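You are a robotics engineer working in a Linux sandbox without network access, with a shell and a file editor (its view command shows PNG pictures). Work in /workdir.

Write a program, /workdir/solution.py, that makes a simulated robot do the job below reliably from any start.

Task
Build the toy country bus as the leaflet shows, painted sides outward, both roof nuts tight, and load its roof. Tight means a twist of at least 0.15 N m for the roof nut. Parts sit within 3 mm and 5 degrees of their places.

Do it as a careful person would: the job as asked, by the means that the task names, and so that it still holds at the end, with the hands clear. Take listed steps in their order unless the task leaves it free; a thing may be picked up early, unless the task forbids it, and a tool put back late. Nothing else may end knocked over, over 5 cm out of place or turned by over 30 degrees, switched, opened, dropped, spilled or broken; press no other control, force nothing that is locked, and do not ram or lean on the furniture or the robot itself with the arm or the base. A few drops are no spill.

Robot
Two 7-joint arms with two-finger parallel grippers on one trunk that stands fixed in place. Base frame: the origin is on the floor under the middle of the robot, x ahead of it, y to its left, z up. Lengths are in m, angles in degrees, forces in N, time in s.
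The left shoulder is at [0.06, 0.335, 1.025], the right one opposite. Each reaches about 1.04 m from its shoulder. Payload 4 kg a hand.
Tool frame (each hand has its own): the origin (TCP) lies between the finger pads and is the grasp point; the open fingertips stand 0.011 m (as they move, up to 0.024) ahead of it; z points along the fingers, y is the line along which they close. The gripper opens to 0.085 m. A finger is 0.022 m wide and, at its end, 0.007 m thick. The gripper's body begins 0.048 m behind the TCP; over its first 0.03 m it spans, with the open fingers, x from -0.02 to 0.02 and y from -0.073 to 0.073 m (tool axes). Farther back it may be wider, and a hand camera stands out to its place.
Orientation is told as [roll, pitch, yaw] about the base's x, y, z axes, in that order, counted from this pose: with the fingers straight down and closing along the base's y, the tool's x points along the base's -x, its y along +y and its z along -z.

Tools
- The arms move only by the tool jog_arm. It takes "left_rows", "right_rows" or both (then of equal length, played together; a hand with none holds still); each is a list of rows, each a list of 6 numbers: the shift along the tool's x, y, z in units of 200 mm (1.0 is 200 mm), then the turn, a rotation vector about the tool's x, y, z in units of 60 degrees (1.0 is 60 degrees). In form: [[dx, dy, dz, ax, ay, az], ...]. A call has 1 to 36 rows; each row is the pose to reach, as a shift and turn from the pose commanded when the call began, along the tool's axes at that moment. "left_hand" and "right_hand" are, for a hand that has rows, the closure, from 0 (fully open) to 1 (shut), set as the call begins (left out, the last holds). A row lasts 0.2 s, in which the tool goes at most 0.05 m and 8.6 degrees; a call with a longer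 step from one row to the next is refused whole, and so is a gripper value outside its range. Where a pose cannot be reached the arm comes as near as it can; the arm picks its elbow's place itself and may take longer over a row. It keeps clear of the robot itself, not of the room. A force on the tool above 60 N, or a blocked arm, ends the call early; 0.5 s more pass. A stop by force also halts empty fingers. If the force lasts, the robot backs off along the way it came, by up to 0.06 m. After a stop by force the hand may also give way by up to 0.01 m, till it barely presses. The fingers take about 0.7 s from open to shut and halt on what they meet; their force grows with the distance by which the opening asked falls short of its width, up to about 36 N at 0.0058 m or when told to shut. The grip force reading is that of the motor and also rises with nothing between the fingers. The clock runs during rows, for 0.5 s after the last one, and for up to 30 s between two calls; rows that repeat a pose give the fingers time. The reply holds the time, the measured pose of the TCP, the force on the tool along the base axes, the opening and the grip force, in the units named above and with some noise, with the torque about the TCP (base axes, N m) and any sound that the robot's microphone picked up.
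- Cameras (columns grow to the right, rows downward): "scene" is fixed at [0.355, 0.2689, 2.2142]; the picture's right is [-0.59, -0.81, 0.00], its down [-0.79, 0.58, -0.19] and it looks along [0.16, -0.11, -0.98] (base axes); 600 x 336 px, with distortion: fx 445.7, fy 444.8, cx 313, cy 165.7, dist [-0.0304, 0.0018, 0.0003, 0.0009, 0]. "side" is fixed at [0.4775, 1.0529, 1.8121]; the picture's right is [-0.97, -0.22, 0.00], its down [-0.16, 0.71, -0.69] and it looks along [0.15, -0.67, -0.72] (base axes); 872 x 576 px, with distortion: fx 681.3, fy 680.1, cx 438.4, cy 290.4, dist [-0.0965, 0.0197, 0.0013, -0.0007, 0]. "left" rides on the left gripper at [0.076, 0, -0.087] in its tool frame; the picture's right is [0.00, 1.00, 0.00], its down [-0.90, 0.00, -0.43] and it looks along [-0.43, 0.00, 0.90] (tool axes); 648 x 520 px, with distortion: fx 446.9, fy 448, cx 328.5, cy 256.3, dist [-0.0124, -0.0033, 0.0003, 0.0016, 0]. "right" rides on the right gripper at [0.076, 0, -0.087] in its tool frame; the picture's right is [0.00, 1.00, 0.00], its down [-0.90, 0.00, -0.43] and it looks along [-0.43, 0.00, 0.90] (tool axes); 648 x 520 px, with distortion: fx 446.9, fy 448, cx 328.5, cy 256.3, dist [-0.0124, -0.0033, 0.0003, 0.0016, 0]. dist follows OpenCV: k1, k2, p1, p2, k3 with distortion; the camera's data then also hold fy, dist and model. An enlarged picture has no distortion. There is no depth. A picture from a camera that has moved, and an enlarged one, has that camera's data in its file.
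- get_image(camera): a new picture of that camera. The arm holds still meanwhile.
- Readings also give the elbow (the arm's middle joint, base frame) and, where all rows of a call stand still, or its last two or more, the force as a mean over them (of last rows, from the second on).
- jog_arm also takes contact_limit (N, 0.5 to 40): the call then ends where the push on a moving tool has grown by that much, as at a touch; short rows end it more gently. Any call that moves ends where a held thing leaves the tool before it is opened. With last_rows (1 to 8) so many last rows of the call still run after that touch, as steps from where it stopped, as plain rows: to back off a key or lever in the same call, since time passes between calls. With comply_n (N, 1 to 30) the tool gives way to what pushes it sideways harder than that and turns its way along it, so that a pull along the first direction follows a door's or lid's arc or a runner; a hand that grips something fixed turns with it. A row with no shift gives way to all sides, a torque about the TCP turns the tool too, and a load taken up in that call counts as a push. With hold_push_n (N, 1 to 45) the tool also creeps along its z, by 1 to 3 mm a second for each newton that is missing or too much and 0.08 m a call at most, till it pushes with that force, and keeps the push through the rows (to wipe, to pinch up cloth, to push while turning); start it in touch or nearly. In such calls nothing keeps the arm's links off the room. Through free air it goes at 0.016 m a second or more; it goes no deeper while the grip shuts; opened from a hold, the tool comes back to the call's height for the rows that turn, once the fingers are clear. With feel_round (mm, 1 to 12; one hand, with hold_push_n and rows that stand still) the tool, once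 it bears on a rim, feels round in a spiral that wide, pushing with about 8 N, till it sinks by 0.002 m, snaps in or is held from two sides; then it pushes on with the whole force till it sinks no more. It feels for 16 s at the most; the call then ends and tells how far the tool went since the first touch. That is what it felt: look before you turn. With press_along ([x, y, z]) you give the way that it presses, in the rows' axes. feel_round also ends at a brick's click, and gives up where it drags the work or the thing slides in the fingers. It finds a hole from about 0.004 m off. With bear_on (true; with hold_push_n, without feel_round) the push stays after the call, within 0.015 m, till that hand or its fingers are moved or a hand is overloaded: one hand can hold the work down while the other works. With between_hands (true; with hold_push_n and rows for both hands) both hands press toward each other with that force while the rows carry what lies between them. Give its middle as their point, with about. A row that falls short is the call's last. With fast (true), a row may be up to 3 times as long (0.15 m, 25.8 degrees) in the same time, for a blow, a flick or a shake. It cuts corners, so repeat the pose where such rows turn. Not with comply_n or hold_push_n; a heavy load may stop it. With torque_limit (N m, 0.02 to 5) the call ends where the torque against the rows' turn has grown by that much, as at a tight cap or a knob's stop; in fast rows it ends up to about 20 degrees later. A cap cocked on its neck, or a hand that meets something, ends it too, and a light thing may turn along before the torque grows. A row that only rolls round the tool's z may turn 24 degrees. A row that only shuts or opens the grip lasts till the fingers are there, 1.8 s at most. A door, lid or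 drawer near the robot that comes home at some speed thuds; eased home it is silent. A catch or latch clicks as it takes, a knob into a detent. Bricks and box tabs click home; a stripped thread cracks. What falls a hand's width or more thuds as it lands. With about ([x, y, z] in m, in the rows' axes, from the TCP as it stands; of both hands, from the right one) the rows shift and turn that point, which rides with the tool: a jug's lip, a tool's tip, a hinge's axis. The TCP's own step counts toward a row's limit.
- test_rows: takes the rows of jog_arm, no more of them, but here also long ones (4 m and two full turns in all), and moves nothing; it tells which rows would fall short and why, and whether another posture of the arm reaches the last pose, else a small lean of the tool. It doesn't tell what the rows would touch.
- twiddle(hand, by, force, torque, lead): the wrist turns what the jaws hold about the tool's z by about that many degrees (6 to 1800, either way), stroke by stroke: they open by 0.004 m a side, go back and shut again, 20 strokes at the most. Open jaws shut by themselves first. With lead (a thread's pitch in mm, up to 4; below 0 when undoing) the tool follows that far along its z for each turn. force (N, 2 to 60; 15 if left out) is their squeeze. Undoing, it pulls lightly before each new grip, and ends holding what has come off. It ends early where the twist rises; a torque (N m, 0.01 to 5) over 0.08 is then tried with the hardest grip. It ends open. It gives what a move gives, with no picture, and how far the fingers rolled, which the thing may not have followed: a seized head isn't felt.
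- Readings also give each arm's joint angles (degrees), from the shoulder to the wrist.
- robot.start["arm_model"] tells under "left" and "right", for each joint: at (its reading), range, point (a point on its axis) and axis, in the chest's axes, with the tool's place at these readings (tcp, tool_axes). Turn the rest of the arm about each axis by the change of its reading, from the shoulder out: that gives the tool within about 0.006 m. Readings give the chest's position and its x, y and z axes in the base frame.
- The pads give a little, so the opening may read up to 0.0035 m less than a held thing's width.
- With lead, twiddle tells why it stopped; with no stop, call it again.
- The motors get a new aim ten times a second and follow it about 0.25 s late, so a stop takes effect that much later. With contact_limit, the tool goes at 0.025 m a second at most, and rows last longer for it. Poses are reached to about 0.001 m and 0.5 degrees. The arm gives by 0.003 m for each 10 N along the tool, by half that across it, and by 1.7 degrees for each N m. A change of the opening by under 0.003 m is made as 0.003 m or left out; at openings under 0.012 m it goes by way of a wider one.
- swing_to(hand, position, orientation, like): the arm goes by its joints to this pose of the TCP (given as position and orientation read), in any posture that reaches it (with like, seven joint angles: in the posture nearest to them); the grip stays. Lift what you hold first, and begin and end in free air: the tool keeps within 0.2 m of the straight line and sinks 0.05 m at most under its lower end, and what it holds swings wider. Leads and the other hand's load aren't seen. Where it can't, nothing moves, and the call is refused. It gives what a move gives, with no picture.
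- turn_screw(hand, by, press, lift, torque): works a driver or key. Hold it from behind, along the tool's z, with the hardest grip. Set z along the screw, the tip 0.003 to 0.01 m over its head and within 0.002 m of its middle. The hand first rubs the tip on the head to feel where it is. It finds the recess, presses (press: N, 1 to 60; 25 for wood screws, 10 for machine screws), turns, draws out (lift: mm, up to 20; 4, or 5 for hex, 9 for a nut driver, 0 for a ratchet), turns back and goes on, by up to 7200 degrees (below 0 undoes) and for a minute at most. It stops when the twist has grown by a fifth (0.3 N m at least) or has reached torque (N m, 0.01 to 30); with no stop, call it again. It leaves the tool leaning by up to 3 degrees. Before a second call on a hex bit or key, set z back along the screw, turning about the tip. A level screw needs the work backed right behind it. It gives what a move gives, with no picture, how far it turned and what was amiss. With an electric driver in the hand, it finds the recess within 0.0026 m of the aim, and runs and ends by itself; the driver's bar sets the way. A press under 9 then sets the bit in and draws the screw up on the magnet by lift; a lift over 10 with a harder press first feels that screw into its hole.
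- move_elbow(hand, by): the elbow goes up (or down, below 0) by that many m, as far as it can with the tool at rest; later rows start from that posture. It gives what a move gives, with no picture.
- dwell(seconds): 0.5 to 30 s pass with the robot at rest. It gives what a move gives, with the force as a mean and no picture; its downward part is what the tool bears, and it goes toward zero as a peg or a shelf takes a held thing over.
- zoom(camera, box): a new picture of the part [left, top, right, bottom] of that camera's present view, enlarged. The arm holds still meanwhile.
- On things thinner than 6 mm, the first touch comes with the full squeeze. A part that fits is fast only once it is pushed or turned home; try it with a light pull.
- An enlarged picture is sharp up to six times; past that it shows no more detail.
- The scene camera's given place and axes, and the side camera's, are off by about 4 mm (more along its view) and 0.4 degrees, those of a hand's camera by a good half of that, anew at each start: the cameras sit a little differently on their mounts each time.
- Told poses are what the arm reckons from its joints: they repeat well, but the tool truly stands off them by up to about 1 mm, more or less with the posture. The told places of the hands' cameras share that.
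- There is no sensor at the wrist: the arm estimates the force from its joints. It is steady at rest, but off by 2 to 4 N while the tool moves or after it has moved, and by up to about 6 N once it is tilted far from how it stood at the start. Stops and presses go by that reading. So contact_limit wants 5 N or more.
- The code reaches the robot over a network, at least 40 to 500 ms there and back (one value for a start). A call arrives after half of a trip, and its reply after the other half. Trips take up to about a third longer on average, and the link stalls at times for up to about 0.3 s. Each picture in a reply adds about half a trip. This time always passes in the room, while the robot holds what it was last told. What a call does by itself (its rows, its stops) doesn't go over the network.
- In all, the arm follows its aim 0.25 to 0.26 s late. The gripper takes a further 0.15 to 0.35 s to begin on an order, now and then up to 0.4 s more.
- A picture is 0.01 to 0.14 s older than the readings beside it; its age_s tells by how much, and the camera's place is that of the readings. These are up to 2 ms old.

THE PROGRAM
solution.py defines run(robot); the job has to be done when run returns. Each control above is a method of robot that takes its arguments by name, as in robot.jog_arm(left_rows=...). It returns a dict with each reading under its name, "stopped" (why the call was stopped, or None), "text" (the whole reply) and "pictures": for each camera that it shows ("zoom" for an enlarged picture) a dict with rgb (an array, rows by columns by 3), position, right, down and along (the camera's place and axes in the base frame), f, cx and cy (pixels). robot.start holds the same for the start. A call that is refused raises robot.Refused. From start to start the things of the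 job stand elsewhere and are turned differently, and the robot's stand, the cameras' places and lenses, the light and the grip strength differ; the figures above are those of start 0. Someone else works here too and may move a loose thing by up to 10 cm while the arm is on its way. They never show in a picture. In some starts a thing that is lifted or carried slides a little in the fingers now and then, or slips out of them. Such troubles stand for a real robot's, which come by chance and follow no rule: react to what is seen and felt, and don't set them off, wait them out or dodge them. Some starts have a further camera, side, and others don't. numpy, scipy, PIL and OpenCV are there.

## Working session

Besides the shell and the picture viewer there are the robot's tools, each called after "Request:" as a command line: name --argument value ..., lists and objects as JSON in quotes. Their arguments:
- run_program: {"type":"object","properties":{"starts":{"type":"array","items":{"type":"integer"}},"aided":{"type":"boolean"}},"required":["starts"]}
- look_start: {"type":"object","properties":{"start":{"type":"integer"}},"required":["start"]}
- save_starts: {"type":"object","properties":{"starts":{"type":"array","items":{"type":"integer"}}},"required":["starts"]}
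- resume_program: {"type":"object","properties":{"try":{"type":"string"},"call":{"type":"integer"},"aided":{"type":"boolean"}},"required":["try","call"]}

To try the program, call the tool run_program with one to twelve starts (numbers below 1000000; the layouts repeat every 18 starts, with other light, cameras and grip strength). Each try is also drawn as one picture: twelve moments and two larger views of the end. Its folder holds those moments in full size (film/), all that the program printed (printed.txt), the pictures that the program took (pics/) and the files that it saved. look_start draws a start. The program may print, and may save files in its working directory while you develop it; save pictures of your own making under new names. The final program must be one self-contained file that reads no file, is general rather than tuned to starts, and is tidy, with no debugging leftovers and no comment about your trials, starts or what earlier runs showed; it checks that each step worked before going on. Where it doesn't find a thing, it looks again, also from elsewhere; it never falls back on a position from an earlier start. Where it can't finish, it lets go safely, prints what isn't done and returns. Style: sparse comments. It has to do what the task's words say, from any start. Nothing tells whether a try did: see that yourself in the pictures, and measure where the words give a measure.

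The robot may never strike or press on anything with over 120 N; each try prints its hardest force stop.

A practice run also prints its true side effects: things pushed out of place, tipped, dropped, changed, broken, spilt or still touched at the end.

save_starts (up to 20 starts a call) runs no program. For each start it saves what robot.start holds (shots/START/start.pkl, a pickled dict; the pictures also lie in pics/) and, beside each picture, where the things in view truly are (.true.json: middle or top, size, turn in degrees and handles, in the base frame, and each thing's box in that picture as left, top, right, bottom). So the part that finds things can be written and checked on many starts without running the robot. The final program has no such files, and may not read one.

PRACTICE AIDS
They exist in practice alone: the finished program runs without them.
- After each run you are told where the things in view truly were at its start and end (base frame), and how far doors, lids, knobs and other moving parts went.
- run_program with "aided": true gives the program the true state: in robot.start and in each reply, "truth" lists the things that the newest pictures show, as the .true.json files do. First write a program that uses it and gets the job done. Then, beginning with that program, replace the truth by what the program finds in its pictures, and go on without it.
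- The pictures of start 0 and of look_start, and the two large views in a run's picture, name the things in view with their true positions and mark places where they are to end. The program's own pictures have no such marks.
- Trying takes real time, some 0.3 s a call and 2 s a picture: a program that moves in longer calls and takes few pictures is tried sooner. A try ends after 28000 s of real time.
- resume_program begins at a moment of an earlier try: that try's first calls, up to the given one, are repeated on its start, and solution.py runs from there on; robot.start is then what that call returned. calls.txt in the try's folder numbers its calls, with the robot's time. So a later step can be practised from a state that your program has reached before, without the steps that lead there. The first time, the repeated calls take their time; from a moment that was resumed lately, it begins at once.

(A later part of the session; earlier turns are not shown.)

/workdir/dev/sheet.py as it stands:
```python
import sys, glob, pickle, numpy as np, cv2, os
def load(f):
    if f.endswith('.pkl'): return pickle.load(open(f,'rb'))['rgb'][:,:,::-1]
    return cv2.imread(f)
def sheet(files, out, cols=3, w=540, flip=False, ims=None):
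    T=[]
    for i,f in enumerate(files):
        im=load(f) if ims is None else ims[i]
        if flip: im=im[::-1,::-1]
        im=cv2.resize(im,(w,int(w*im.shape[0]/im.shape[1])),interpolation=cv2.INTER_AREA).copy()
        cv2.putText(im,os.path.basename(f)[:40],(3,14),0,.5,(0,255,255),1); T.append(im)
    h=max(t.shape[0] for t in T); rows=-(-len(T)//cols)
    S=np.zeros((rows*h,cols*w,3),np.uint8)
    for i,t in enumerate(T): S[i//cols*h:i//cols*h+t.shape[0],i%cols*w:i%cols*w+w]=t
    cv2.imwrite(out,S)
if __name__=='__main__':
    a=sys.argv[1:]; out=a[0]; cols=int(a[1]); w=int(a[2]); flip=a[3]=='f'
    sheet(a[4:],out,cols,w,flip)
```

View /workdir/v/a.png

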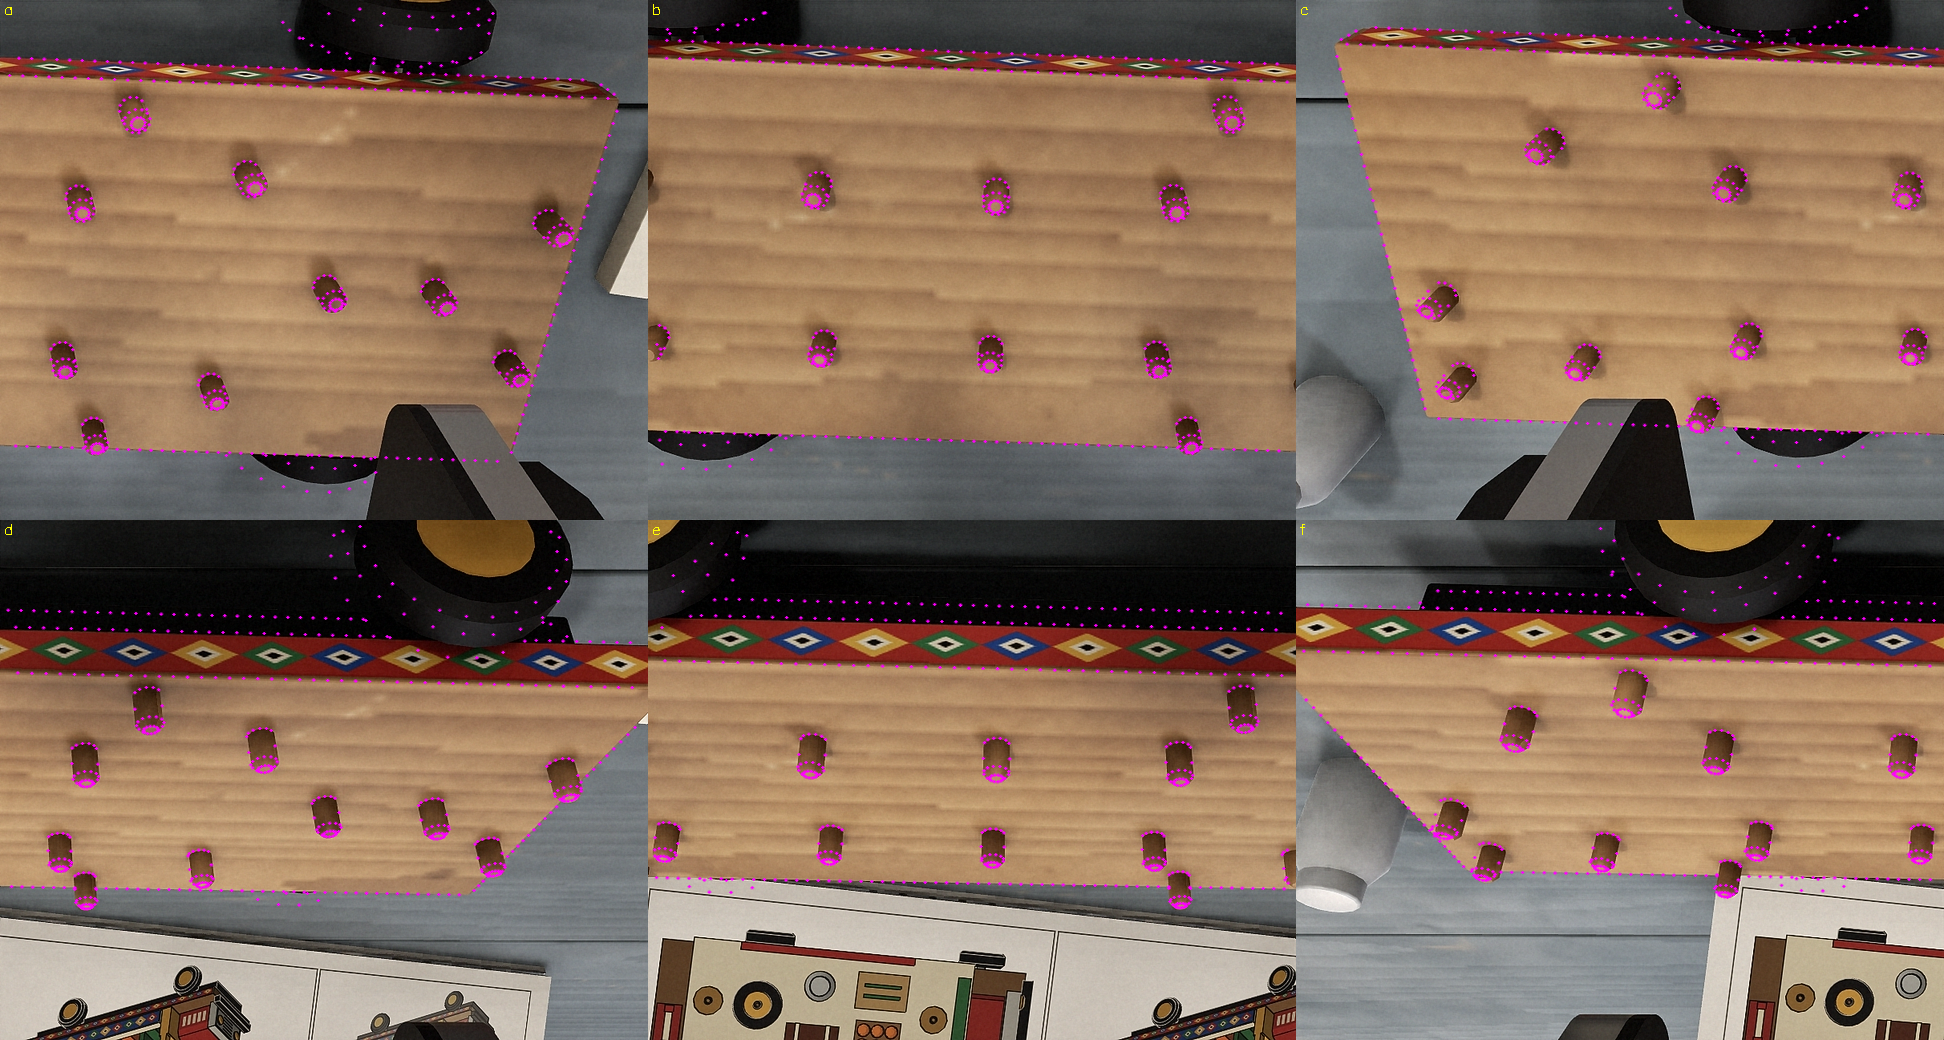

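```bash
cd /workdir; ls; ls src dev runs; cat src/p0_head.py src/p1_shapes.py
```

```text
dev
pics
runs
shots
solution.py
src
start0
v
dev:
base.py
e1.py
e2.py
e3.py
e4.py
e5.py
e6.py
grect.py
lib.py
mosaic.py
ortho.py
rect.py
sheet.py
t1.py

runs:
002_start0
003_start0
004_start0
005_start0
006_start0
007_start0
008_start0
009_start0

src:
p0_head.py
p1_shapes.py
p2_models.py
p3_fit.py
"""Builds the toy country bus: finds the parts with the hand cameras, fits them in the
leaflet's order, tightens the roof nuts and loads the roof."""
import itertools

import cv2
import numpy as np
from scipy.optimize import least_squares
from scipy.spatial import ConvexHull
from scipy.spatial.transform import Rotation

MM = 1e-3
UP = np.array([0.0, 0.0, 1.0])
HANDS = ('left', 'right')


# ---------------------------------------------------------------- frames

def unit(v):
    v = np.asarray(v, float)
    return v / np.maximum(np.linalg.norm(v, axis=-1, keepdims=True), 1e-12)


def frame(position=(0, 0, 0), axes=None):
    T = np.eye(4)
    T[:3, 3] = position
    if axes is not None:
        T[:3, :3] = axes
    return T


def turn(axis, degrees):
    return frame(axes=Rotation.from_euler(axis, degrees, degrees=True).as_matrix())


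def upright(x, y, z, yaw):
    return frame((x, y, z)) @ turn('z', yaw)


def raised(T, height):
    return frame(height * UP) @ T


def inv(T):
    return frame(-T[:3, :3].T @ T[:3, 3], T[:3, :3].T)


def apply(T, points):
    return np.asarray(points) @ T[:3, :3].T + T[:3, 3]


def twist(step):
    return frame(step[:3], Rotation.from_rotvec(step[3:]).as_matrix())


def untwist(T):
    return np.r_[T[:3, 3], Rotation.from_matrix(T[:3, :3]).as_rotvec()]


def gap(A, B):
    """Distance (m) and angle (degrees) between two poses."""
    step = untwist(inv(A) @ B)
    return np.linalg.norm(step[:3]), np.degrees(np.linalg.norm(step[3:]))


def yaw_of(T):
    return np.degrees(np.arctan2(T[1, 0], T[0, 0]))


def spread(mm, degrees):
    return np.r_[np.ones(3) * mm * MM, np.radians(np.ones(3) * degrees)]


# ---------------------------------------------------------------- shapes (given in mm)

class Solid:
    """A convex piece. A decal is a flat patch of paint that faces one way."""

    def __init__(self, points, paint=None, bevel=0.0, decal=None):
        self.points = points = np.array(points, float) * MM
        self.paint, self.bevel, self.decal = paint, bevel * MM, decal
        hull = ConvexHull(points)
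        self.planes, face = np.unique(hull.equations.round(6) + 0.0, axis=0, return_inverse=True)
        self.edges = [(*points[np.delete(corners, k)], self.planes[face[i], :3], self.planes[face[j], :3])
                      for i, corners in enumerate(hull.simplices)
                      for k, j in enumerate(hull.neighbors[i]) if face[i] < face[j]]
        self.middle = (points.min(0) + points.max(0)) / 2
        self.radius = np.linalg.norm(points - self.middle, axis=1).max()


def box(x, y, z, paint=None, bevel=0.0, decal=None):
    x, y, z = [(-s, s) if np.isscalar(s) else s for s in (x, y, z)]
    return Solid(list(itertools.product(x, y, z)), paint, bevel, decal)


def lathe(centre, profile, paint=None, axis=2, sides=16, decal=None):
    """A body turned about an axis, from (place along the axis, radius) pairs."""
    angles = np.arange(sides) * 2 * np.pi / sides
    rings = [np.insert(np.c_[np.cos(angles), np.sin(angles)] * r + centre, axis, h, axis=1) for h, r in profile]
    return Solid(np.vstack(rings), paint, decal=decal)


def disc(centre, z, radius, paint):
    return lathe(centre, [(z, radius), (z + 0.05, radius)], paint, sides=20, decal=(0, 0, 1))


def peg(x, y, z):
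    return lathe((x, y), [(z, 3), (z + 7.5, 3), (z + 9, 1.6)], 'peg', sides=12)


def stud(z):
    return lathe((0, 0), [(z, 2.95), (z + 13, 2.95), (z + 14, 2.0)], 'brass', sides=12)


class Shape:
    """Solids in a part's own frame: x to the bus's rear, z up, origin between its holes."""

    def __init__(self, solids, spacing=2.5):
        self.solids = solids
        self.body = [s for s in solids if s.decal is None]
        self.points = np.vstack([s.points for s in self.body])
        self.middle = (self.points.min(0) + self.points.max(0)) / 2
        self.radius = np.linalg.norm(self.points - self.middle, axis=1).max()
        rows = []
        for solid in solids:
            for a, b, n1, n2 in solid.edges:
                length = np.linalg.norm(b - a)
                if solid.decal is not None:
                    if max(n1 @ solid.decal, n2 @ solid.decal) < 0.99:
                        continue
                    n1 = n2 = np.array(solid.decal, float)
                count = max(1, int(length / (spacing * MM)) - 1)
                inset = solid.bevel * (n1 + n2) / (1 + n1 @ n2)
                smooth = solid.decal is None and n1 @ n2 > 0.85
                for k in range(count):
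                    rows.append(np.r_[a + (b - a) * (k + 1) / (count + 1) - inset, unit(b - a), n1, n2,
                                      solid.bevel, smooth, min(1.0, length / (spacing * MM))])
        self.edge = np.array(rows)

    def outline(self, eye):
        """Points, directions and weights of the edges that face an eye given in this frame."""
        centre, along, n1, n2 = np.split(self.edge[:, :12], 4, axis=1)
        bevel, smooth, weight = self.edge[:, 12:].T
        ray = unit(eye - centre)
        face1, face2 = (ray * n1).sum(1), (ray * n2).sum(1)
        rim = (face1 > 0) != (face2 > 0)
        crease = (face1 > 0) & (face2 > 0) & (smooth == 0)
        outward = unit(np.cross(along, ray))
        outward *= np.sign((outward * (n1 + n2)).sum(1))[:, None]
        points = centre + bevel[:, None] * np.where(rim[:, None], outward, unit(n1 + n2))
        keep = (rim | crease) & (np.abs((along * ray).sum(1)) < 0.97)
        keep[keep] = ~hidden(self.body, points[keep], eye, -0.15 * MM)
        return points[keep], along[keep], (weight * np.where(crease & (bevel > 0), 0.3, 1.0))[keep]


def hidden(solids, points, eye, margin):
    """Which points have one of the solids between them and the eye."""
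    ray = eye - points
    reach = unit(ray)
    blocked = np.zeros(len(points), bool)
    for solid in solids:
        offset = solid.middle - points
        miss = (offset ** 2).sum(1) - np.maximum((offset * reach).sum(1), 0) ** 2
        near = np.flatnonzero((miss < (solid.radius + 2 * abs(margin)) ** 2) & ~blocked)
        if len(near):
            room = margin - solid.planes[:, 3] - points[near] @ solid.planes[:, :3].T
            rate = ray[near] @ solid.planes[:, :3].T
            t = room / np.where(np.abs(rate) < 1e-12, 1e-12, rate)
            enter = np.where(rate <= -1e-12, t, 0).max(1)
            leave = np.where(rate > -1e-12, t, 1).min(1)
            blocked[near] = enter < leave
    return blocked
```

```bash
cd /workdir; cat src/p2_models.py src/p3_fit.py; cat dev/lib.py dev/t1.py dev/base.py
```

```text
SEAT_X = dict(green=-45.5, orange=-3.5, purple=38.5, teal=80.5)
SCREEN_X, TAIL_X, BOARD_X, BOARD_Y = -84.5, 122.5, 19.0, 45.0
DECK = 50 * MM
DECK_PEGS = ([(-159, -20), (-159, 20), (-136, 0), (-109, 0), (156, 13), (156, 37)]
             + [(x, y) for x in (SCREEN_X, TAIL_X) for y in (-30, 30)]
             + [(x, y) for x in SEAT_X.values() for y in (-22, 22)]
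             + [(BOARD_X + x, y) for x in (-74.8, 74.8) for y in (-BOARD_Y, BOARD_Y)])
ROOF_PEGS = [(-122, -25), (-122, 25), (-58, 22), (-34, 22), (-58, -22), (-34, -22),
             (2, 24), (26, 24), (12, -22), (66, 0)]
ROOF_HOLES = (-97.5, 109.5)


def seat(paint):
    return Shape([box(13, 37, (0, 16), paint, 0.5), box((5, 13), 37, (16, 50), paint, 1.5)])


def make_shapes():
    arch = [(28, 0), (28, 30), (20, 37), (10, 40), (0, 41)]
    shapes = {
        'chassis': Shape(
            [box(168, 52, (-12, 0), 'wood'), box((-160, 150), 35, (-30, -12), 'black')]
            + [lathe((x, -26), [(s * 56, 21), (s * 58, 24), (s * 66, 24), (s * 68, 21)], 'black', axis=1, sides=24)
               for x in (-120, 75) for s in (-1, 1)]
            + [peg(x, y, 0) for x, y in DECK_PEGS], spacing=3.0),
        'bonnet': Shape([Solid([(x, s * y, z) for x in (-28, 28) for s in (-1, 1) for y, z in arch], 'red')]),
        'grille': Shape([box(7, 32, (0, 42), 'grey', 0.5), box((-17, -7), 45, (2, 12), 'black', 1.5)]
                        + [lathe((y, 28), [(-10, 5), (-7, 7)], 'yellow', axis=0) for y in (-22, 22)]),
        'windscreen': Shape(
            [box(8, 50, (0, 50), 'yellow', 0.5), box(7, 50, (82, 90), 'yellow', 1.0), stud(90),
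             lathe((-24, 36), [(8, 12), (12, 12)], 'black', axis=0)]
            + [box(6, y, (50, 82), 'yellow', 1.0) for y in ((-50, -42), 3, (42, 50))]),
        'tailboard': Shape([box(8, 50, (0, 90), 'blue', 0.5), stud(90),
                            box((8, 8.05), 44, (10, 80), 'art', decal=(1, 0, 0))]),
        'board': Shape([box(93.5, 6, (0, 22), 'cream', 0.5),
                        box(92, (-6.05, -6), (1, 21), 'art', decal=(0, -1, 0))]),
        'roof': Shape(
            [box(129.5, 56, (0, 7), 'cream')] + [box((-73, 87), y, (7, 23), 'red', 1.0) for y in ((-56, -51), (51, 56))]
            + [peg(x, y, 7) for x, y in ROOF_PEGS] + [disc((x, 0), 7, 3.75, 'black') for x in ROOF_HOLES], spacing=3.0),
        'nut': Shape([lathe((0, 0), [(0, 13), (11, 13)], 'brass', sides=24), disc((0, 0), 11, 3, 'black')]),
        'ladder': Shape([box(11, 20, (0, 12), 'red', 0.5)]
                        + [box(4, y, (12, 104), 'red', 1.0) for y in ((-19, -13), (13, 19))]
                        + [box(3, 13, (z - 2.5, z + 2.5), 'cream', 1.0) for z in (28, 50, 72, 94)]),
        'crest': Shape([box(6, 42, (0, 22), 'green', 0.5),
                        box((-6.05, -6), 40, (2, 20), 'art', decal=(-1, 0, 0))]),
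        'wheel': Shape([lathe((0, 0), [(0, 22), (14, 22)], 'black', sides=24),
                        disc((0, 0), 14, 12, 'yellow'), disc((0, 0), 14.05, 3.5, 'black')]),
        'churn': Shape([lathe((0, 0), [(0, 13), (28, 13), (36, 8)], 'grey'),
                        lathe((0, 0), [(36, 9), (42, 9)], 'grey')]),
        'suitcase': Shape([box(24, 10, (0, 30), 'brown', 0.5)]
                          + [box(x, 10.3, (2, 30.3), 'cream') for x in ((-16, -12), (12, 16))]),
        'oranges': Shape([box(21, 16, (0, 20), 'peg', 0.5)]
                         + [lathe((x, y), [(20, 5.6), (22, 6), (25, 5.2), (27.2, 3), (28, 0.5)], 'orange', sides=8)
                            for x in (-13, 0, 13) for y in (-7.5, 7.5)]),
        'sack': Shape([box(22, 15, (0, 12), 'tan', 0.5), box(24, 17, (11, 31), 'tan', 6.0)]
                      + [box(17, y, (31, 31.05), 'green', decal=(0, 0, 1)) for y in ((-6.5, -3.5), (3.5, 6.5))]),
    }
    shapes.update({f'{paint} seat': seat(paint) for paint in SEAT_X})
    return shapes


SHAPES = make_shapes()


# ---------------------------------------------------------------- pictures and edge fitting

class View:
    """A picture, freed of distortion, with its camera's pose and the things that may block it."""

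    def __init__(self, picture, mount=np.eye(4)):
        self.rgb = picture['rgb']
        self.K = np.array([[picture['f'], 0, picture['cx']],
                           [0, picture.get('fy', picture['f']), picture['cy']], [0, 0, 1.0]])
        if 'dist' in picture:
            self.rgb = cv2.undistort(self.rgb, self.K, np.array(picture['dist'], float))
        axes = Rotation.from_matrix(np.c_[picture['right'], picture['down'], picture['along']])
        self.told = frame(picture['position'], axes.as_matrix())
        self.pose = self.told @ mount
        self.size = np.array(self.rgb.shape[1::-1])
        self.tone = np.log(self.rgb.astype(np.float32) + 40)
        self.blockers = []

    @property
    def eye(self):
        return self.pose[:3, 3]

    def project(self, points):
        local = apply(inv(self.pose), points)
        return (local / np.maximum(local[..., 2:], 1e-3)) @ self.K[:2].T

    def cast(self, pixel, z):
        """Where a pixel's ray meets the level z."""
        ray = self.pose[:3, :3] @ np.linalg.solve(self.K, np.r_[pixel, 1])
        return self.eye + ray * (z - self.eye[2]) / min(ray[2], -1e-3)

    def sees(self, points, others=()):
        pixels = self.project(points)
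        seen = ((pixels > 6) & (pixels < self.size - 7)).all(1)
        for shape, T in [*self.blockers, *others]:
            back = inv(T)
            seen[seen] = ~hidden(shape.body, apply(back, points[seen]), apply(back, self.eye), 0.0)
        return seen


class Profiles:
    """Edge strength across a shape's outline in one view, and how the outline moves with the pose."""

    def __init__(self, view, shape, T, basis, sigma, others):
        points, along, weight = shape.outline(apply(inv(T), view.eye))
        points, along = apply(T, points), along @ T[:3, :3].T
        seen = view.sees(points, others)
        points, along, self.weight = points[seen], along[seen], weight[seen]
        self.points, self.count = points, len(points)
        if not self.count:
            return
        pixels = view.project(points)
        tangent = unit(view.project(points + 1e-4 * along) - pixels)
        normal = tangent @ np.array([[0, 1.0], [-1.0, 0]])
        shift = np.stack([((view.project(points + 1e-5 * axis) - pixels) * normal).sum(1) / 1e-5
                          for axis in basis[:3, :3].T], 1)
        self.J = np.c_[shift, np.cross(apply(inv(basis), points), shift)]
        self.doubt = np.median(np.linalg.norm(self.J * sigma, axis=1))
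        self.step = max(0.5, self.doubt / 6)
        self.offsets = np.arange(-30, 31) * self.step
        tone = cv2.GaussianBlur(view.tone, (0, 0), max(0.7, self.step))
        lines = 0
        for slide in (-1.5, 0, 1.5):
            grid = (pixels + slide * tangent)[:, None] + self.offsets[None, :, None] * normal[:, None]
            lines = lines + cv2.remap(tone, grid.astype(np.float32), None, cv2.INTER_LINEAR,
                                      borderMode=cv2.BORDER_REPLICATE) / 3
        slope = np.linalg.norm(np.gradient(lines, axis=1), axis=2) / self.step * max(1.0, self.step)
        strength = slope ** 2 / (slope ** 2 + 0.04 ** 2)
        left, mid, right = slope[:, :-2], slope[:, 1:-1], slope[:, 2:]
        peak = (mid > left) & (mid >= right)
        self.peaks = np.pad(np.where(peak, strength[:, 1:-1], 0), ((0, 0), (1, 1)))
        bend = np.minimum(left - 2 * mid + right, -1e-9)
        self.places = self.offsets + np.pad(np.where(peak, (left - right) / (2 * bend), 0), ((0, 0), (1, 1))) * self.step

    def score(self, steps):
        blurred = cv2.GaussianBlur(self.peaks.astype(np.float32), (13, 1), 1.6)
        index = np.clip(np.rint(steps @ self.J.T / self.step).astype(int) + 30, 0, 60)
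        return np.minimum(blurred, 0.25)[np.arange(self.count), index] @ self.weight

    def pull(self, step, width):
        """For each sample, the offset to the edges near it and the trust in that."""
        miss = self.places - (self.J @ step)[:, None]
        share = self.peaks * np.exp(-0.5 * (miss / (width * self.step)) ** 2)
        total = share.sum(1)
        return (share * miss).sum(1) / np.maximum(total, 1e-9), total / (total + 0.15)


def fit(shape, T, views, sigma, others=(), axes=None):
    """Moves the pose T until the shape's edges lie on those in the views.

    sigma is the doubt in T along and about the axes (the base's if left out).
    Returns the pose and the share of the outline that found an edge."""
    chance = np.random.default_rng(0)
    basis = frame(apply(T, shape.middle), axes)
    total, quality = np.zeros(6), 0.0
    for scale in (1.0, 0.35, 0.1, 0.0):
        now = basis @ twist(total) @ inv(basis) @ T
        centre = basis @ frame(total[:3])
        sets = [Profiles(view, shape, now, centre, sigma * scale, others) for view in views]
        sets = [s for s in sets if s.count > 4]
        if not sets:
            return T, 0.0
        step = np.zeros(6)
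        if max(s.doubt for s in sets) > 0.8:
            steps = chance.normal(size=(2500, 6)) * sigma * scale
            steps[0] = 0
            step = steps[np.argmax(sum(s.score(steps) for s in sets))]
        for width in (3.0, 2.5, 2.0, 1.5, 1.5, 1.5):
            H, g = np.diag(sigma ** -2.0), -(total + step) / sigma ** 2
            for s in sets:
                miss, trust = s.pull(step, width)
                w = trust * s.weight / (2.5 * s.step) ** 2
                H, g = H + s.J.T @ (s.J * w[:, None]), g + s.J.T @ (w * miss)
            step = step + np.linalg.solve(H, g)
        quality = sum(s.pull(step, 2.0)[1] @ s.weight for s in sets) / sum(s.weight.sum() for s in sets) / 0.87
        total = np.r_[total[:3] + step[:3], untwist(twist(step) @ twist(total))[3:]]
    return basis @ twist(total) @ inv(basis) @ T, quality
import glob, pickle, json, os, sys, time
for _f in sorted(glob.glob('/workdir/src/p[0-9]*.py')):
    exec(compile(open(_f).read(), _f, 'exec'))
sys.path.insert(0,'/workdir/dev')
from sheet import sheet
def pk(f): return pickle.load(open(f,'rb'))
def loadpic(f):
    d=json.load(open(f[:-4]+'.json')); d={k:(np.array(v) if isinstance(v,list) else v) for k,v in d.items()}
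    d['rgb']=cv2.imread(f)[:,:,::-1].copy(); return d
def overlay(view, items, scale=1.0, crop=None, others=()):
    im=cv2.resize(view.rgb[:,:,::-1],None,fx=scale,fy=scale,interpolation=cv2.INTER_CUBIC).copy(); allp=[]
    for shape,T in items:
        p,a,w=shape.outline(apply(inv(T),view.eye)); P=apply(T,p); P=P[view.sees(P,[o for o in others if o[1] is not T])]
        if len(P)==0: continue
        uv=(view.project(P)+0.5)*scale-0.5; allp.append(uv)
        for u,v in uv: cv2.circle(im,(int(u*16),int(v*16)),16,(255,0,255),-1,cv2.LINE_AA,4)
    if crop and allp:
        uv=np.vstack(allp); c=(uv.min(0)+uv.max(0))/2; h=max(uv.max(0)-uv.min(0))/2+crop
        M=np.array([[1,0,h-c[0]],[0,1,h-c[1]]]); im=cv2.warpAffine(im,M,(int(2*h),int(2*h)))
    return im
from lib import *
R='/workdir/runs/004_start0/'
T0=upright(0.777,0.073,0.79,-92)
ims=[]
for tag in 'AB':
    vs=[View(pk(R+f'{tag}_ch{i}.pkl')) for i in range(3)]
    t=time.time(); T,q=fit(SHAPES['chassis'],T0,vs,spread(3,0.5)); print(tag,untwist(inv(T0)@T).round(4),q,time.time()-t)
    ims+=[overlay(v,[(SHAPES['chassis'],T)]) for v in vs]
sheet(list('abcdef'),'/workdir/v/a.png',3,648,ims=ims)
import numpy as np, cv2, pickle, time
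from scipy.spatial.transform import Rotation as Rot
R0 = np.diag([-1.0, 1.0, -1.0])
def rpy(o): return Rot.from_euler('xyz', o, degrees=True).as_matrix() @ R0
def to_rpy(R): return Rot.from_matrix(R @ R0).as_euler('xyz', degrees=True)
def rz(a): return Rot.from_euler('z', a, degrees=True).as_matrix()
def ry(a): return Rot.from_euler('y', a, degrees=True).as_matrix()
def rx(a): return Rot.from_euler('x', a, degrees=True).as_matrix()
def unit(v): v = np.array(v, float); return v / np.linalg.norm(v)
CAM_P = np.array([0.076, 0, -0.087]); CAM_A = unit([-0.43, 0, 0.903])
CAM_R = np.c_[[0, 1, 0], np.cross(CAM_A, [0, 1, 0]), CAM_A]
def look_pose(eye, target, down):
    a = unit(np.array(target) - eye); r = unit(np.cross(down, a)); d = np.cross(a, r)
    R = np.c_[r, d, a] @ CAM_R.T
    return np.array(eye) - R @ CAM_P, R
class Bot:
    def __init__(s, robot):
        s.r = robot; s.last = robot.start; s.n = 0; s.cmd = {h: s.meas(h) for h in ('left', 'right')}
    def meas(s, h):
        return np.array(s.last[h + '_position'], float), rpy(s.last[h + '_orientation'])
    def rows(s, h, p, R, step=0.045, ang=8.0):
        p0, Rc = s.cmd[h]
        d = Rc.T @ (np.array(p) - p0); w = Rot.from_matrix(Rc.T @ R).as_rotvec(degrees=True)
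        n = int(max(1, np.ceil(np.linalg.norm(d) / step), np.ceil(np.linalg.norm(w) / ang)))
        return [list(np.r_[d / 0.2, w / 60] * (i + 1) / n) for i in range(n)]
    def move(s, h, p=None, R=None, grip=None, step=0.045, hold=0, say=True, **kw):
        if R is None: R = s.cmd[h][1]
        if p is None: p = s.cmd[h][0]
        rows = s.rows(h, p, R, step)
        rows += [rows[-1]] * hold
        a = {h + '_rows': [[float(x) for x in r] for r in rows]}
        if grip is not None: a[h + '_hand'] = grip
        s.last = r = s.r.jog_arm(**a, **kw)
        p1, R1 = s.meas(h)
        s.cmd[h] = (p1, R1) if r['stopped'] or 'out of reach' in r['text'] else (np.array(p, float), R)
        extra = [l for l in r['text'].split('\n') if not any(l.startswith(k) for k in ('t:', 'left_', 'right_', 'chest', 'left joints', 'right joints'))]
        if say: print(h[0], 't', r['t'], 'err', np.round((p1 - p) * 1000, 1), np.round(Rot.from_matrix(R1 @ R.T).as_rotvec(degrees=True), 1), 'q', r[h + '_joint angles'], 'F', r[h + '_ft_force'], 'w', r[h + '_gripper_width'], r[h + '_gripper_force'], r['stopped'] or '', extra or '')
        return r
    def grip(s, h, width):
        s.last = r = s.r.jog_arm(**{h + '_rows': [[0.0] * 6], h + '_hand': float(np.clip(1 - width / 0.085, 0, 1))})
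        print(h[0], 'grip', width, '->', r[h + '_gripper_width'], r[h + '_gripper_force'], 'F', r[h + '_ft_force'], r['t'], r['stopped'] or '')
        return r
    def save(s, name, pic):
        pic = dict(pic); pic['state'] = {k: v for k, v in s.last.items() if k.startswith(('left_', 'right_'))}
        pickle.dump(pic, open(f'{name}.pkl', 'wb'))
    def snap(s, cam, name):
        pic = s.r.get_image(camera=cam)['pictures'][cam]; s.save(name, pic); return pic
def project(pic, P):
    d = np.atleast_2d(P) - pic['position']
    x = d @ pic['right'] / (d @ pic['along']); y = d @ pic['down'] / (d @ pic['along'])
    if 'dist' in pic:
        k1, k2, p1, p2, k3 = pic['dist']; r2 = x * x + y * y
        g = 1 + k1 * r2 + k2 * r2 ** 2 + k3 * r2 ** 3
        x, y = x * g + 2 * p1 * x * y + p2 * (r2 + 2 * x * x), y * g + p1 * (r2 + 2 * y * y) + 2 * p2 * x * y
    return np.c_[pic['cx'] + pic['f'] * x, pic['cy'] + pic.get('fy', pic['f']) * y]
def zoom_at(b, cam, pic, P, half, name):
    u, v = project(pic, P)[0]
    H, W = pic['rgb'].shape[:2]
    hw = pic['f'] * half / ((np.array(P) - pic['position']) @ pic['along']); hw = min(hw, W / 2); hh = hw * H / W
    u = np.clip(u, hw, W - hw); v = np.clip(v, hh, H - hh)
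    r = b.r.zoom(camera=cam, box=[float(u - hw), float(v - hh), float(u + hw), float(v + hh)])
    b.save(name, r['pictures']['zoom'])
    return r['pictures']['zoom']
```

View /workdir/start0/pics/000_side.png

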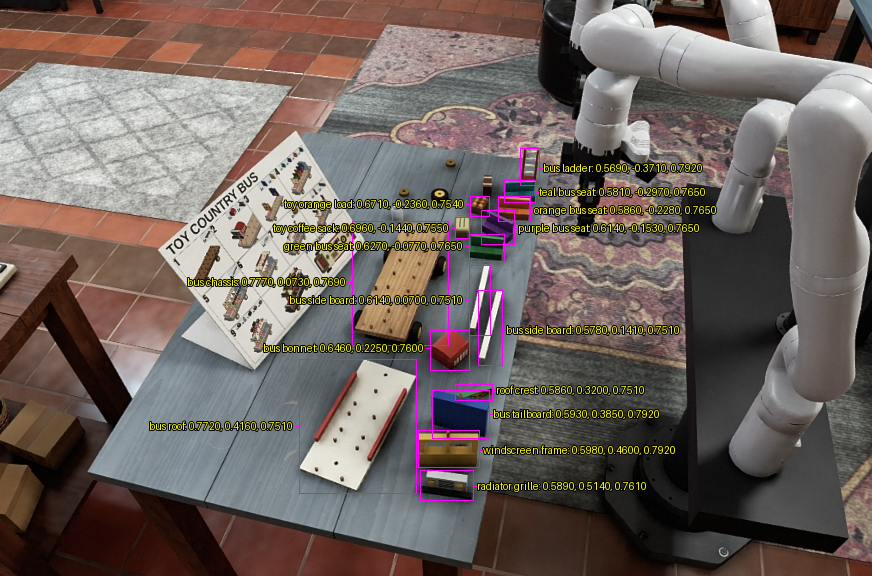

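```bash
cd /workdir; ls runs/004_start0 runs/006_start0 runs/009_start0 runs/002_start0 runs/003_start0 v; cat dev/sheet.py; cat shots/0/pics/000_scene.true.json | head -c 5000
```

```text
runs/002_start0:
calls.txt
film
film.png
leaf.pkl
pics
printed.txt
solution.py

runs/003_start0:
calls.txt
film
film.png
leaf.pkl
pics
printed.txt
solution.py
z00.pkl
z01.pkl
z02.pkl
z03.pkl
z04.pkl
z05.pkl
z06.pkl
z07.pkl
z08.pkl
z09.pkl
z10.pkl
z11.pkl
z12.pkl
z13.pkl
z14.pkl
z15.pkl
z16.pkl
z17.pkl
z18.pkl
z19.pkl

runs/004_start0:
A_ch0.pkl
A_ch1.pkl
A_ch2.pkl
A_full.pkl
B_ch0.pkl
B_ch1.pkl
B_ch2.pkl
B_full.pkl
C_full.pkl
C_rf0.pkl
C_rf1.pkl
D_full.pkl
D_rf0.pkl
D_rf1.pkl
E0_crest.pkl
E0_frame.pkl
E0_full.pkl
E0_grille.pkl
E0_tailboard.pkl
E1_crest.pkl
E1_frame.pkl
E1_full.pkl
E1_grille.pkl
E1_tailboard.pkl
E2_crest.pkl
E2_frame.pkl
E2_full.pkl
E2_grille.pkl
E2_tailboard.pkl
F_board.pkl
F_bonnet.pkl
F_full.pkl
G0_case.pkl
G0_full.pkl
G0_ladder.pkl
G0_milk.pkl
G0_nut.pkl
G0_orange.pkl
G0_sack.pkl
G0_seat.pkl
G0_wheel.pkl
G1_case.pkl
G1_full.pkl
G1_ladder.pkl
G1_milk.pkl
G1_nut.pkl
G1_orange.pkl
G1_sack.pkl
G1_seat.pkl
G1_wheel.pkl
G2_case.pkl
G2_full.pkl
G2_ladder.pkl
G2_milk.pkl
G2_nut.pkl
G2_orange.pkl
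G2_sack.pkl
G2_seat.pkl
G2_wheel.pkl
calls.txt
film
film.png
pics
printed.txt
solution.py

runs/006_start0:
bonnet_full.pkl
bonnet_held.pkl
bonnet_under.pkl
calls.txt
crest_full.pkl
crest_held.pkl
crest_under.pkl
film
film.png
grille_full.pkl
grille_held.pkl
grille_under.pkl
ladder_full.pkl
ladder_held.pkl
ladder_under.pkl
pics
printed.txt
sack_full.pkl
sack_held.pkl
sack_under.pkl
screen_full.pkl
screen_held.pkl
screen_under.pkl
seat_full.pkl
seat_held.pkl
seat_under.pkl
solution.py
tail_full.pkl
tail_held.pkl
tail_under.pkl

runs/009_start0:
calls.txt
film
film.png
held.pkl
hover.pkl
pics
pinch.pkl
pinch2.pkl
placed.pkl
printed.txt
solution.py

v:
a.png
b.png
mosaic.png
mosaic_s.png
scenes0.png
scenes1.png
import sys, glob, pickle, numpy as np, cv2, os
def load(f):
    if f.endswith('.pkl'): return pickle.load(open(f,'rb'))['rgb'][:,:,::-1]
    return cv2.imread(f)
def sheet(files, out, cols=3, w=540, flip=False, ims=None):
    T=[]
    for i,f in enumerate(files):
        im=load(f) if ims is None else ims[i]
        if flip: im=im[::-1,::-1]
        im=cv2.resize(im,(w,int(w*im.shape[0]/im.shape[1])),interpolation=cv2.INTER_AREA).copy()
        cv2.putText(im,os.path.basename(f)[:40],(3,14),0,.5,(0,255,255),1); T.append(im)
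    h=max(t.shape[0] for t in T); rows=-(-len(T)//cols)
    S=np.zeros((rows*h,cols*w,3),np.uint8)
    for i,t in enumerate(T): S[i//cols*h:i//cols*h+t.shape[0],i%cols*w:i%cols*w+w]=t
    cv2.imwrite(out,S)
if __name__=='__main__':
    a=sys.argv[1:]; out=a[0]; cols=int(a[1]); w=int(a[2]); flip=a[3]=='f'
    sheet(a[4:],out,cols,w,flip)
{"time_s": 0.0, "things": [{"name": "bus chassis", "centre": [0.777, 0.073, 0.769], "size": [0.336, 0.136, 0.059], "yaw": -92.0, "tilt": 0, "foot_top_z": [0.74, 0.799], "box": [233, 78, 334, 158]}, {"name": "radiator grille", "centre": [0.589, 0.514, 0.761], "size": [0.024, 0.09, 0.042], "yaw": -86.0, "tilt": 0, "foot_top_z": [0.74, 0.782], "box": [196, 230, 216, 254]}, {"name": "bus bonnet", "centre": [0.646, 0.225, 0.76], "size": [0.056, 0.056, 0.041], "yaw": -118.0, "tilt": 0, "foot_top_z": [0.74, 0.781], "box": [260, 166, 280, 185]}, {"name": "windscreen frame", "centre": [0.598, 0.46, 0.792], "size": [0.02, 0.1, 0.104], "yaw": -77.0, "tilt": 0, "foot_top_z": [0.74, 0.844], "box": [201, 216, 233, 242]}, {"name": "bus tailboard", "centre": [0.593, 0.385, 0.792], "size": [0.016, 0.1, 0.104], "yaw": -94.0, "tilt": 0, "foot_top_z": [0.74, 0.844], "box": [225, 200, 250, 231]}, {"name": "green bus seat", "centre": [0.627, -0.077, 0.765], "size": [0.026, 0.074, 0.05], "yaw": -86.0, "tilt": 0, "foot_top_z": [0.74, 0.79], "box": [336, 115, 357, 140]}, {"name": "orange bus seat", "centre": [0.586, -0.228, 0.765], "size": [0.026, 0.074, 0.05], "yaw": -84.0, "tilt": 0, "foot_top_z": [0.74, 0.79], "box": [378, 100, 400, 124]}, {"name": "purple bus seat", "centre": [0.614, -0.153, 0.765], "size": [0.026, 0.074, 0.05], "yaw": -116.0, "tilt": 0, "foot_top_z": [0.74, 0.79], "box": [360, 105, 374, 131]}, {"name": "teal bus seat", "centre": [0.581, -0.297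, 0.765], "size": [0.026, 0.074, 0.05], "yaw": -73.0, "tilt": 0, "foot_top_z": [0.74, 0.79], "box": [394, 91, 418, 113]}, {"name": "bus side board", "centre": [0.578, 0.141, 0.751], "size": [0.187, 0.012, 0.022], "yaw": -91.0, "tilt": 0, "foot_top_z": [0.74, 0.762], "box": [278, 160, 327, 195]}, {"name": "bus side board", "centre": [0.614, 0.07, 0.751], "size": [0.187, 0.012, 0.022], "yaw": -89.0, "tilt": 0, "foot_top_z": [0.74, 0.762], "box": [290, 138, 336, 175]}, {"name": "bus roof", "centre": [0.772, 0.416, 0.751], "size": [0.259, 0.112, 0.023], "yaw": -99.0, "tilt": 0, "foot_top_z": [0.74, 0.763], "box": [159, 147, 245, 211]}, {"name": "roof crest", "centre": [0.586, 0.32, 0.751], "size": [0.012, 0.084, 0.022], "yaw": -56.0, "tilt": 0, "foot_top_z": [0.74, 0.762], "box": [244, 201, 269, 213]}, {"name": "bus ladder", "centre": [0.569, -0.371, 0.792], "size": [0.022, 0.04, 0.104], "yaw": -86.0, "tilt": 0, "foot_top_z": [0.74, 0.844], "box": [417, 80, 436, 101]}, {"name": "toy coffee sack", "centre": [0.696, -0.144, 0.755], "size": [0.048, 0.034, 0.031], "yaw": -81.0, "tilt": 0, "foot_top_z": [0.74, 0.771], "box": [342, 94, 358, 110]}, {"name": "toy orange load", "centre": [0.671, -0.236, 0.754], "size": [0.042, 0.032, 0.028], "yaw": -100.0, "tilt": 0, "foot_top_z": [0.74, 0.768], "box": [368, 85, 383, 101]}]}
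```

View /workdir/v/mosaic_s.png

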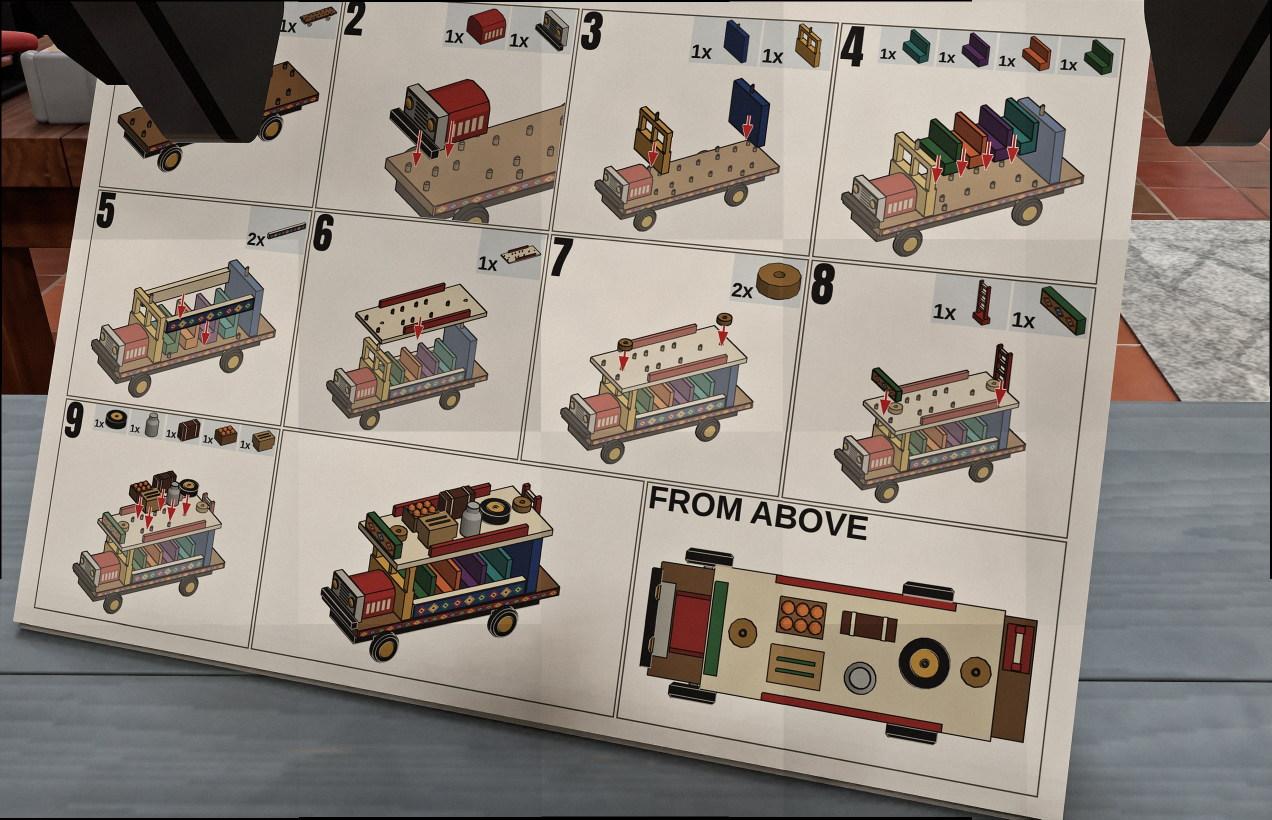

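```bash
cd /workdir; python3 dev/sheet.py v/a.png 4 480 n runs/004_start0/{A_ch0,A_ch2,B_ch1,C_rf0,D_rf1,E0_grille,E1_grille,E0_frame,E1_frame,E2_frame,E1_tailboard,E0_crest}.pkl
```

```text
(no output)
```

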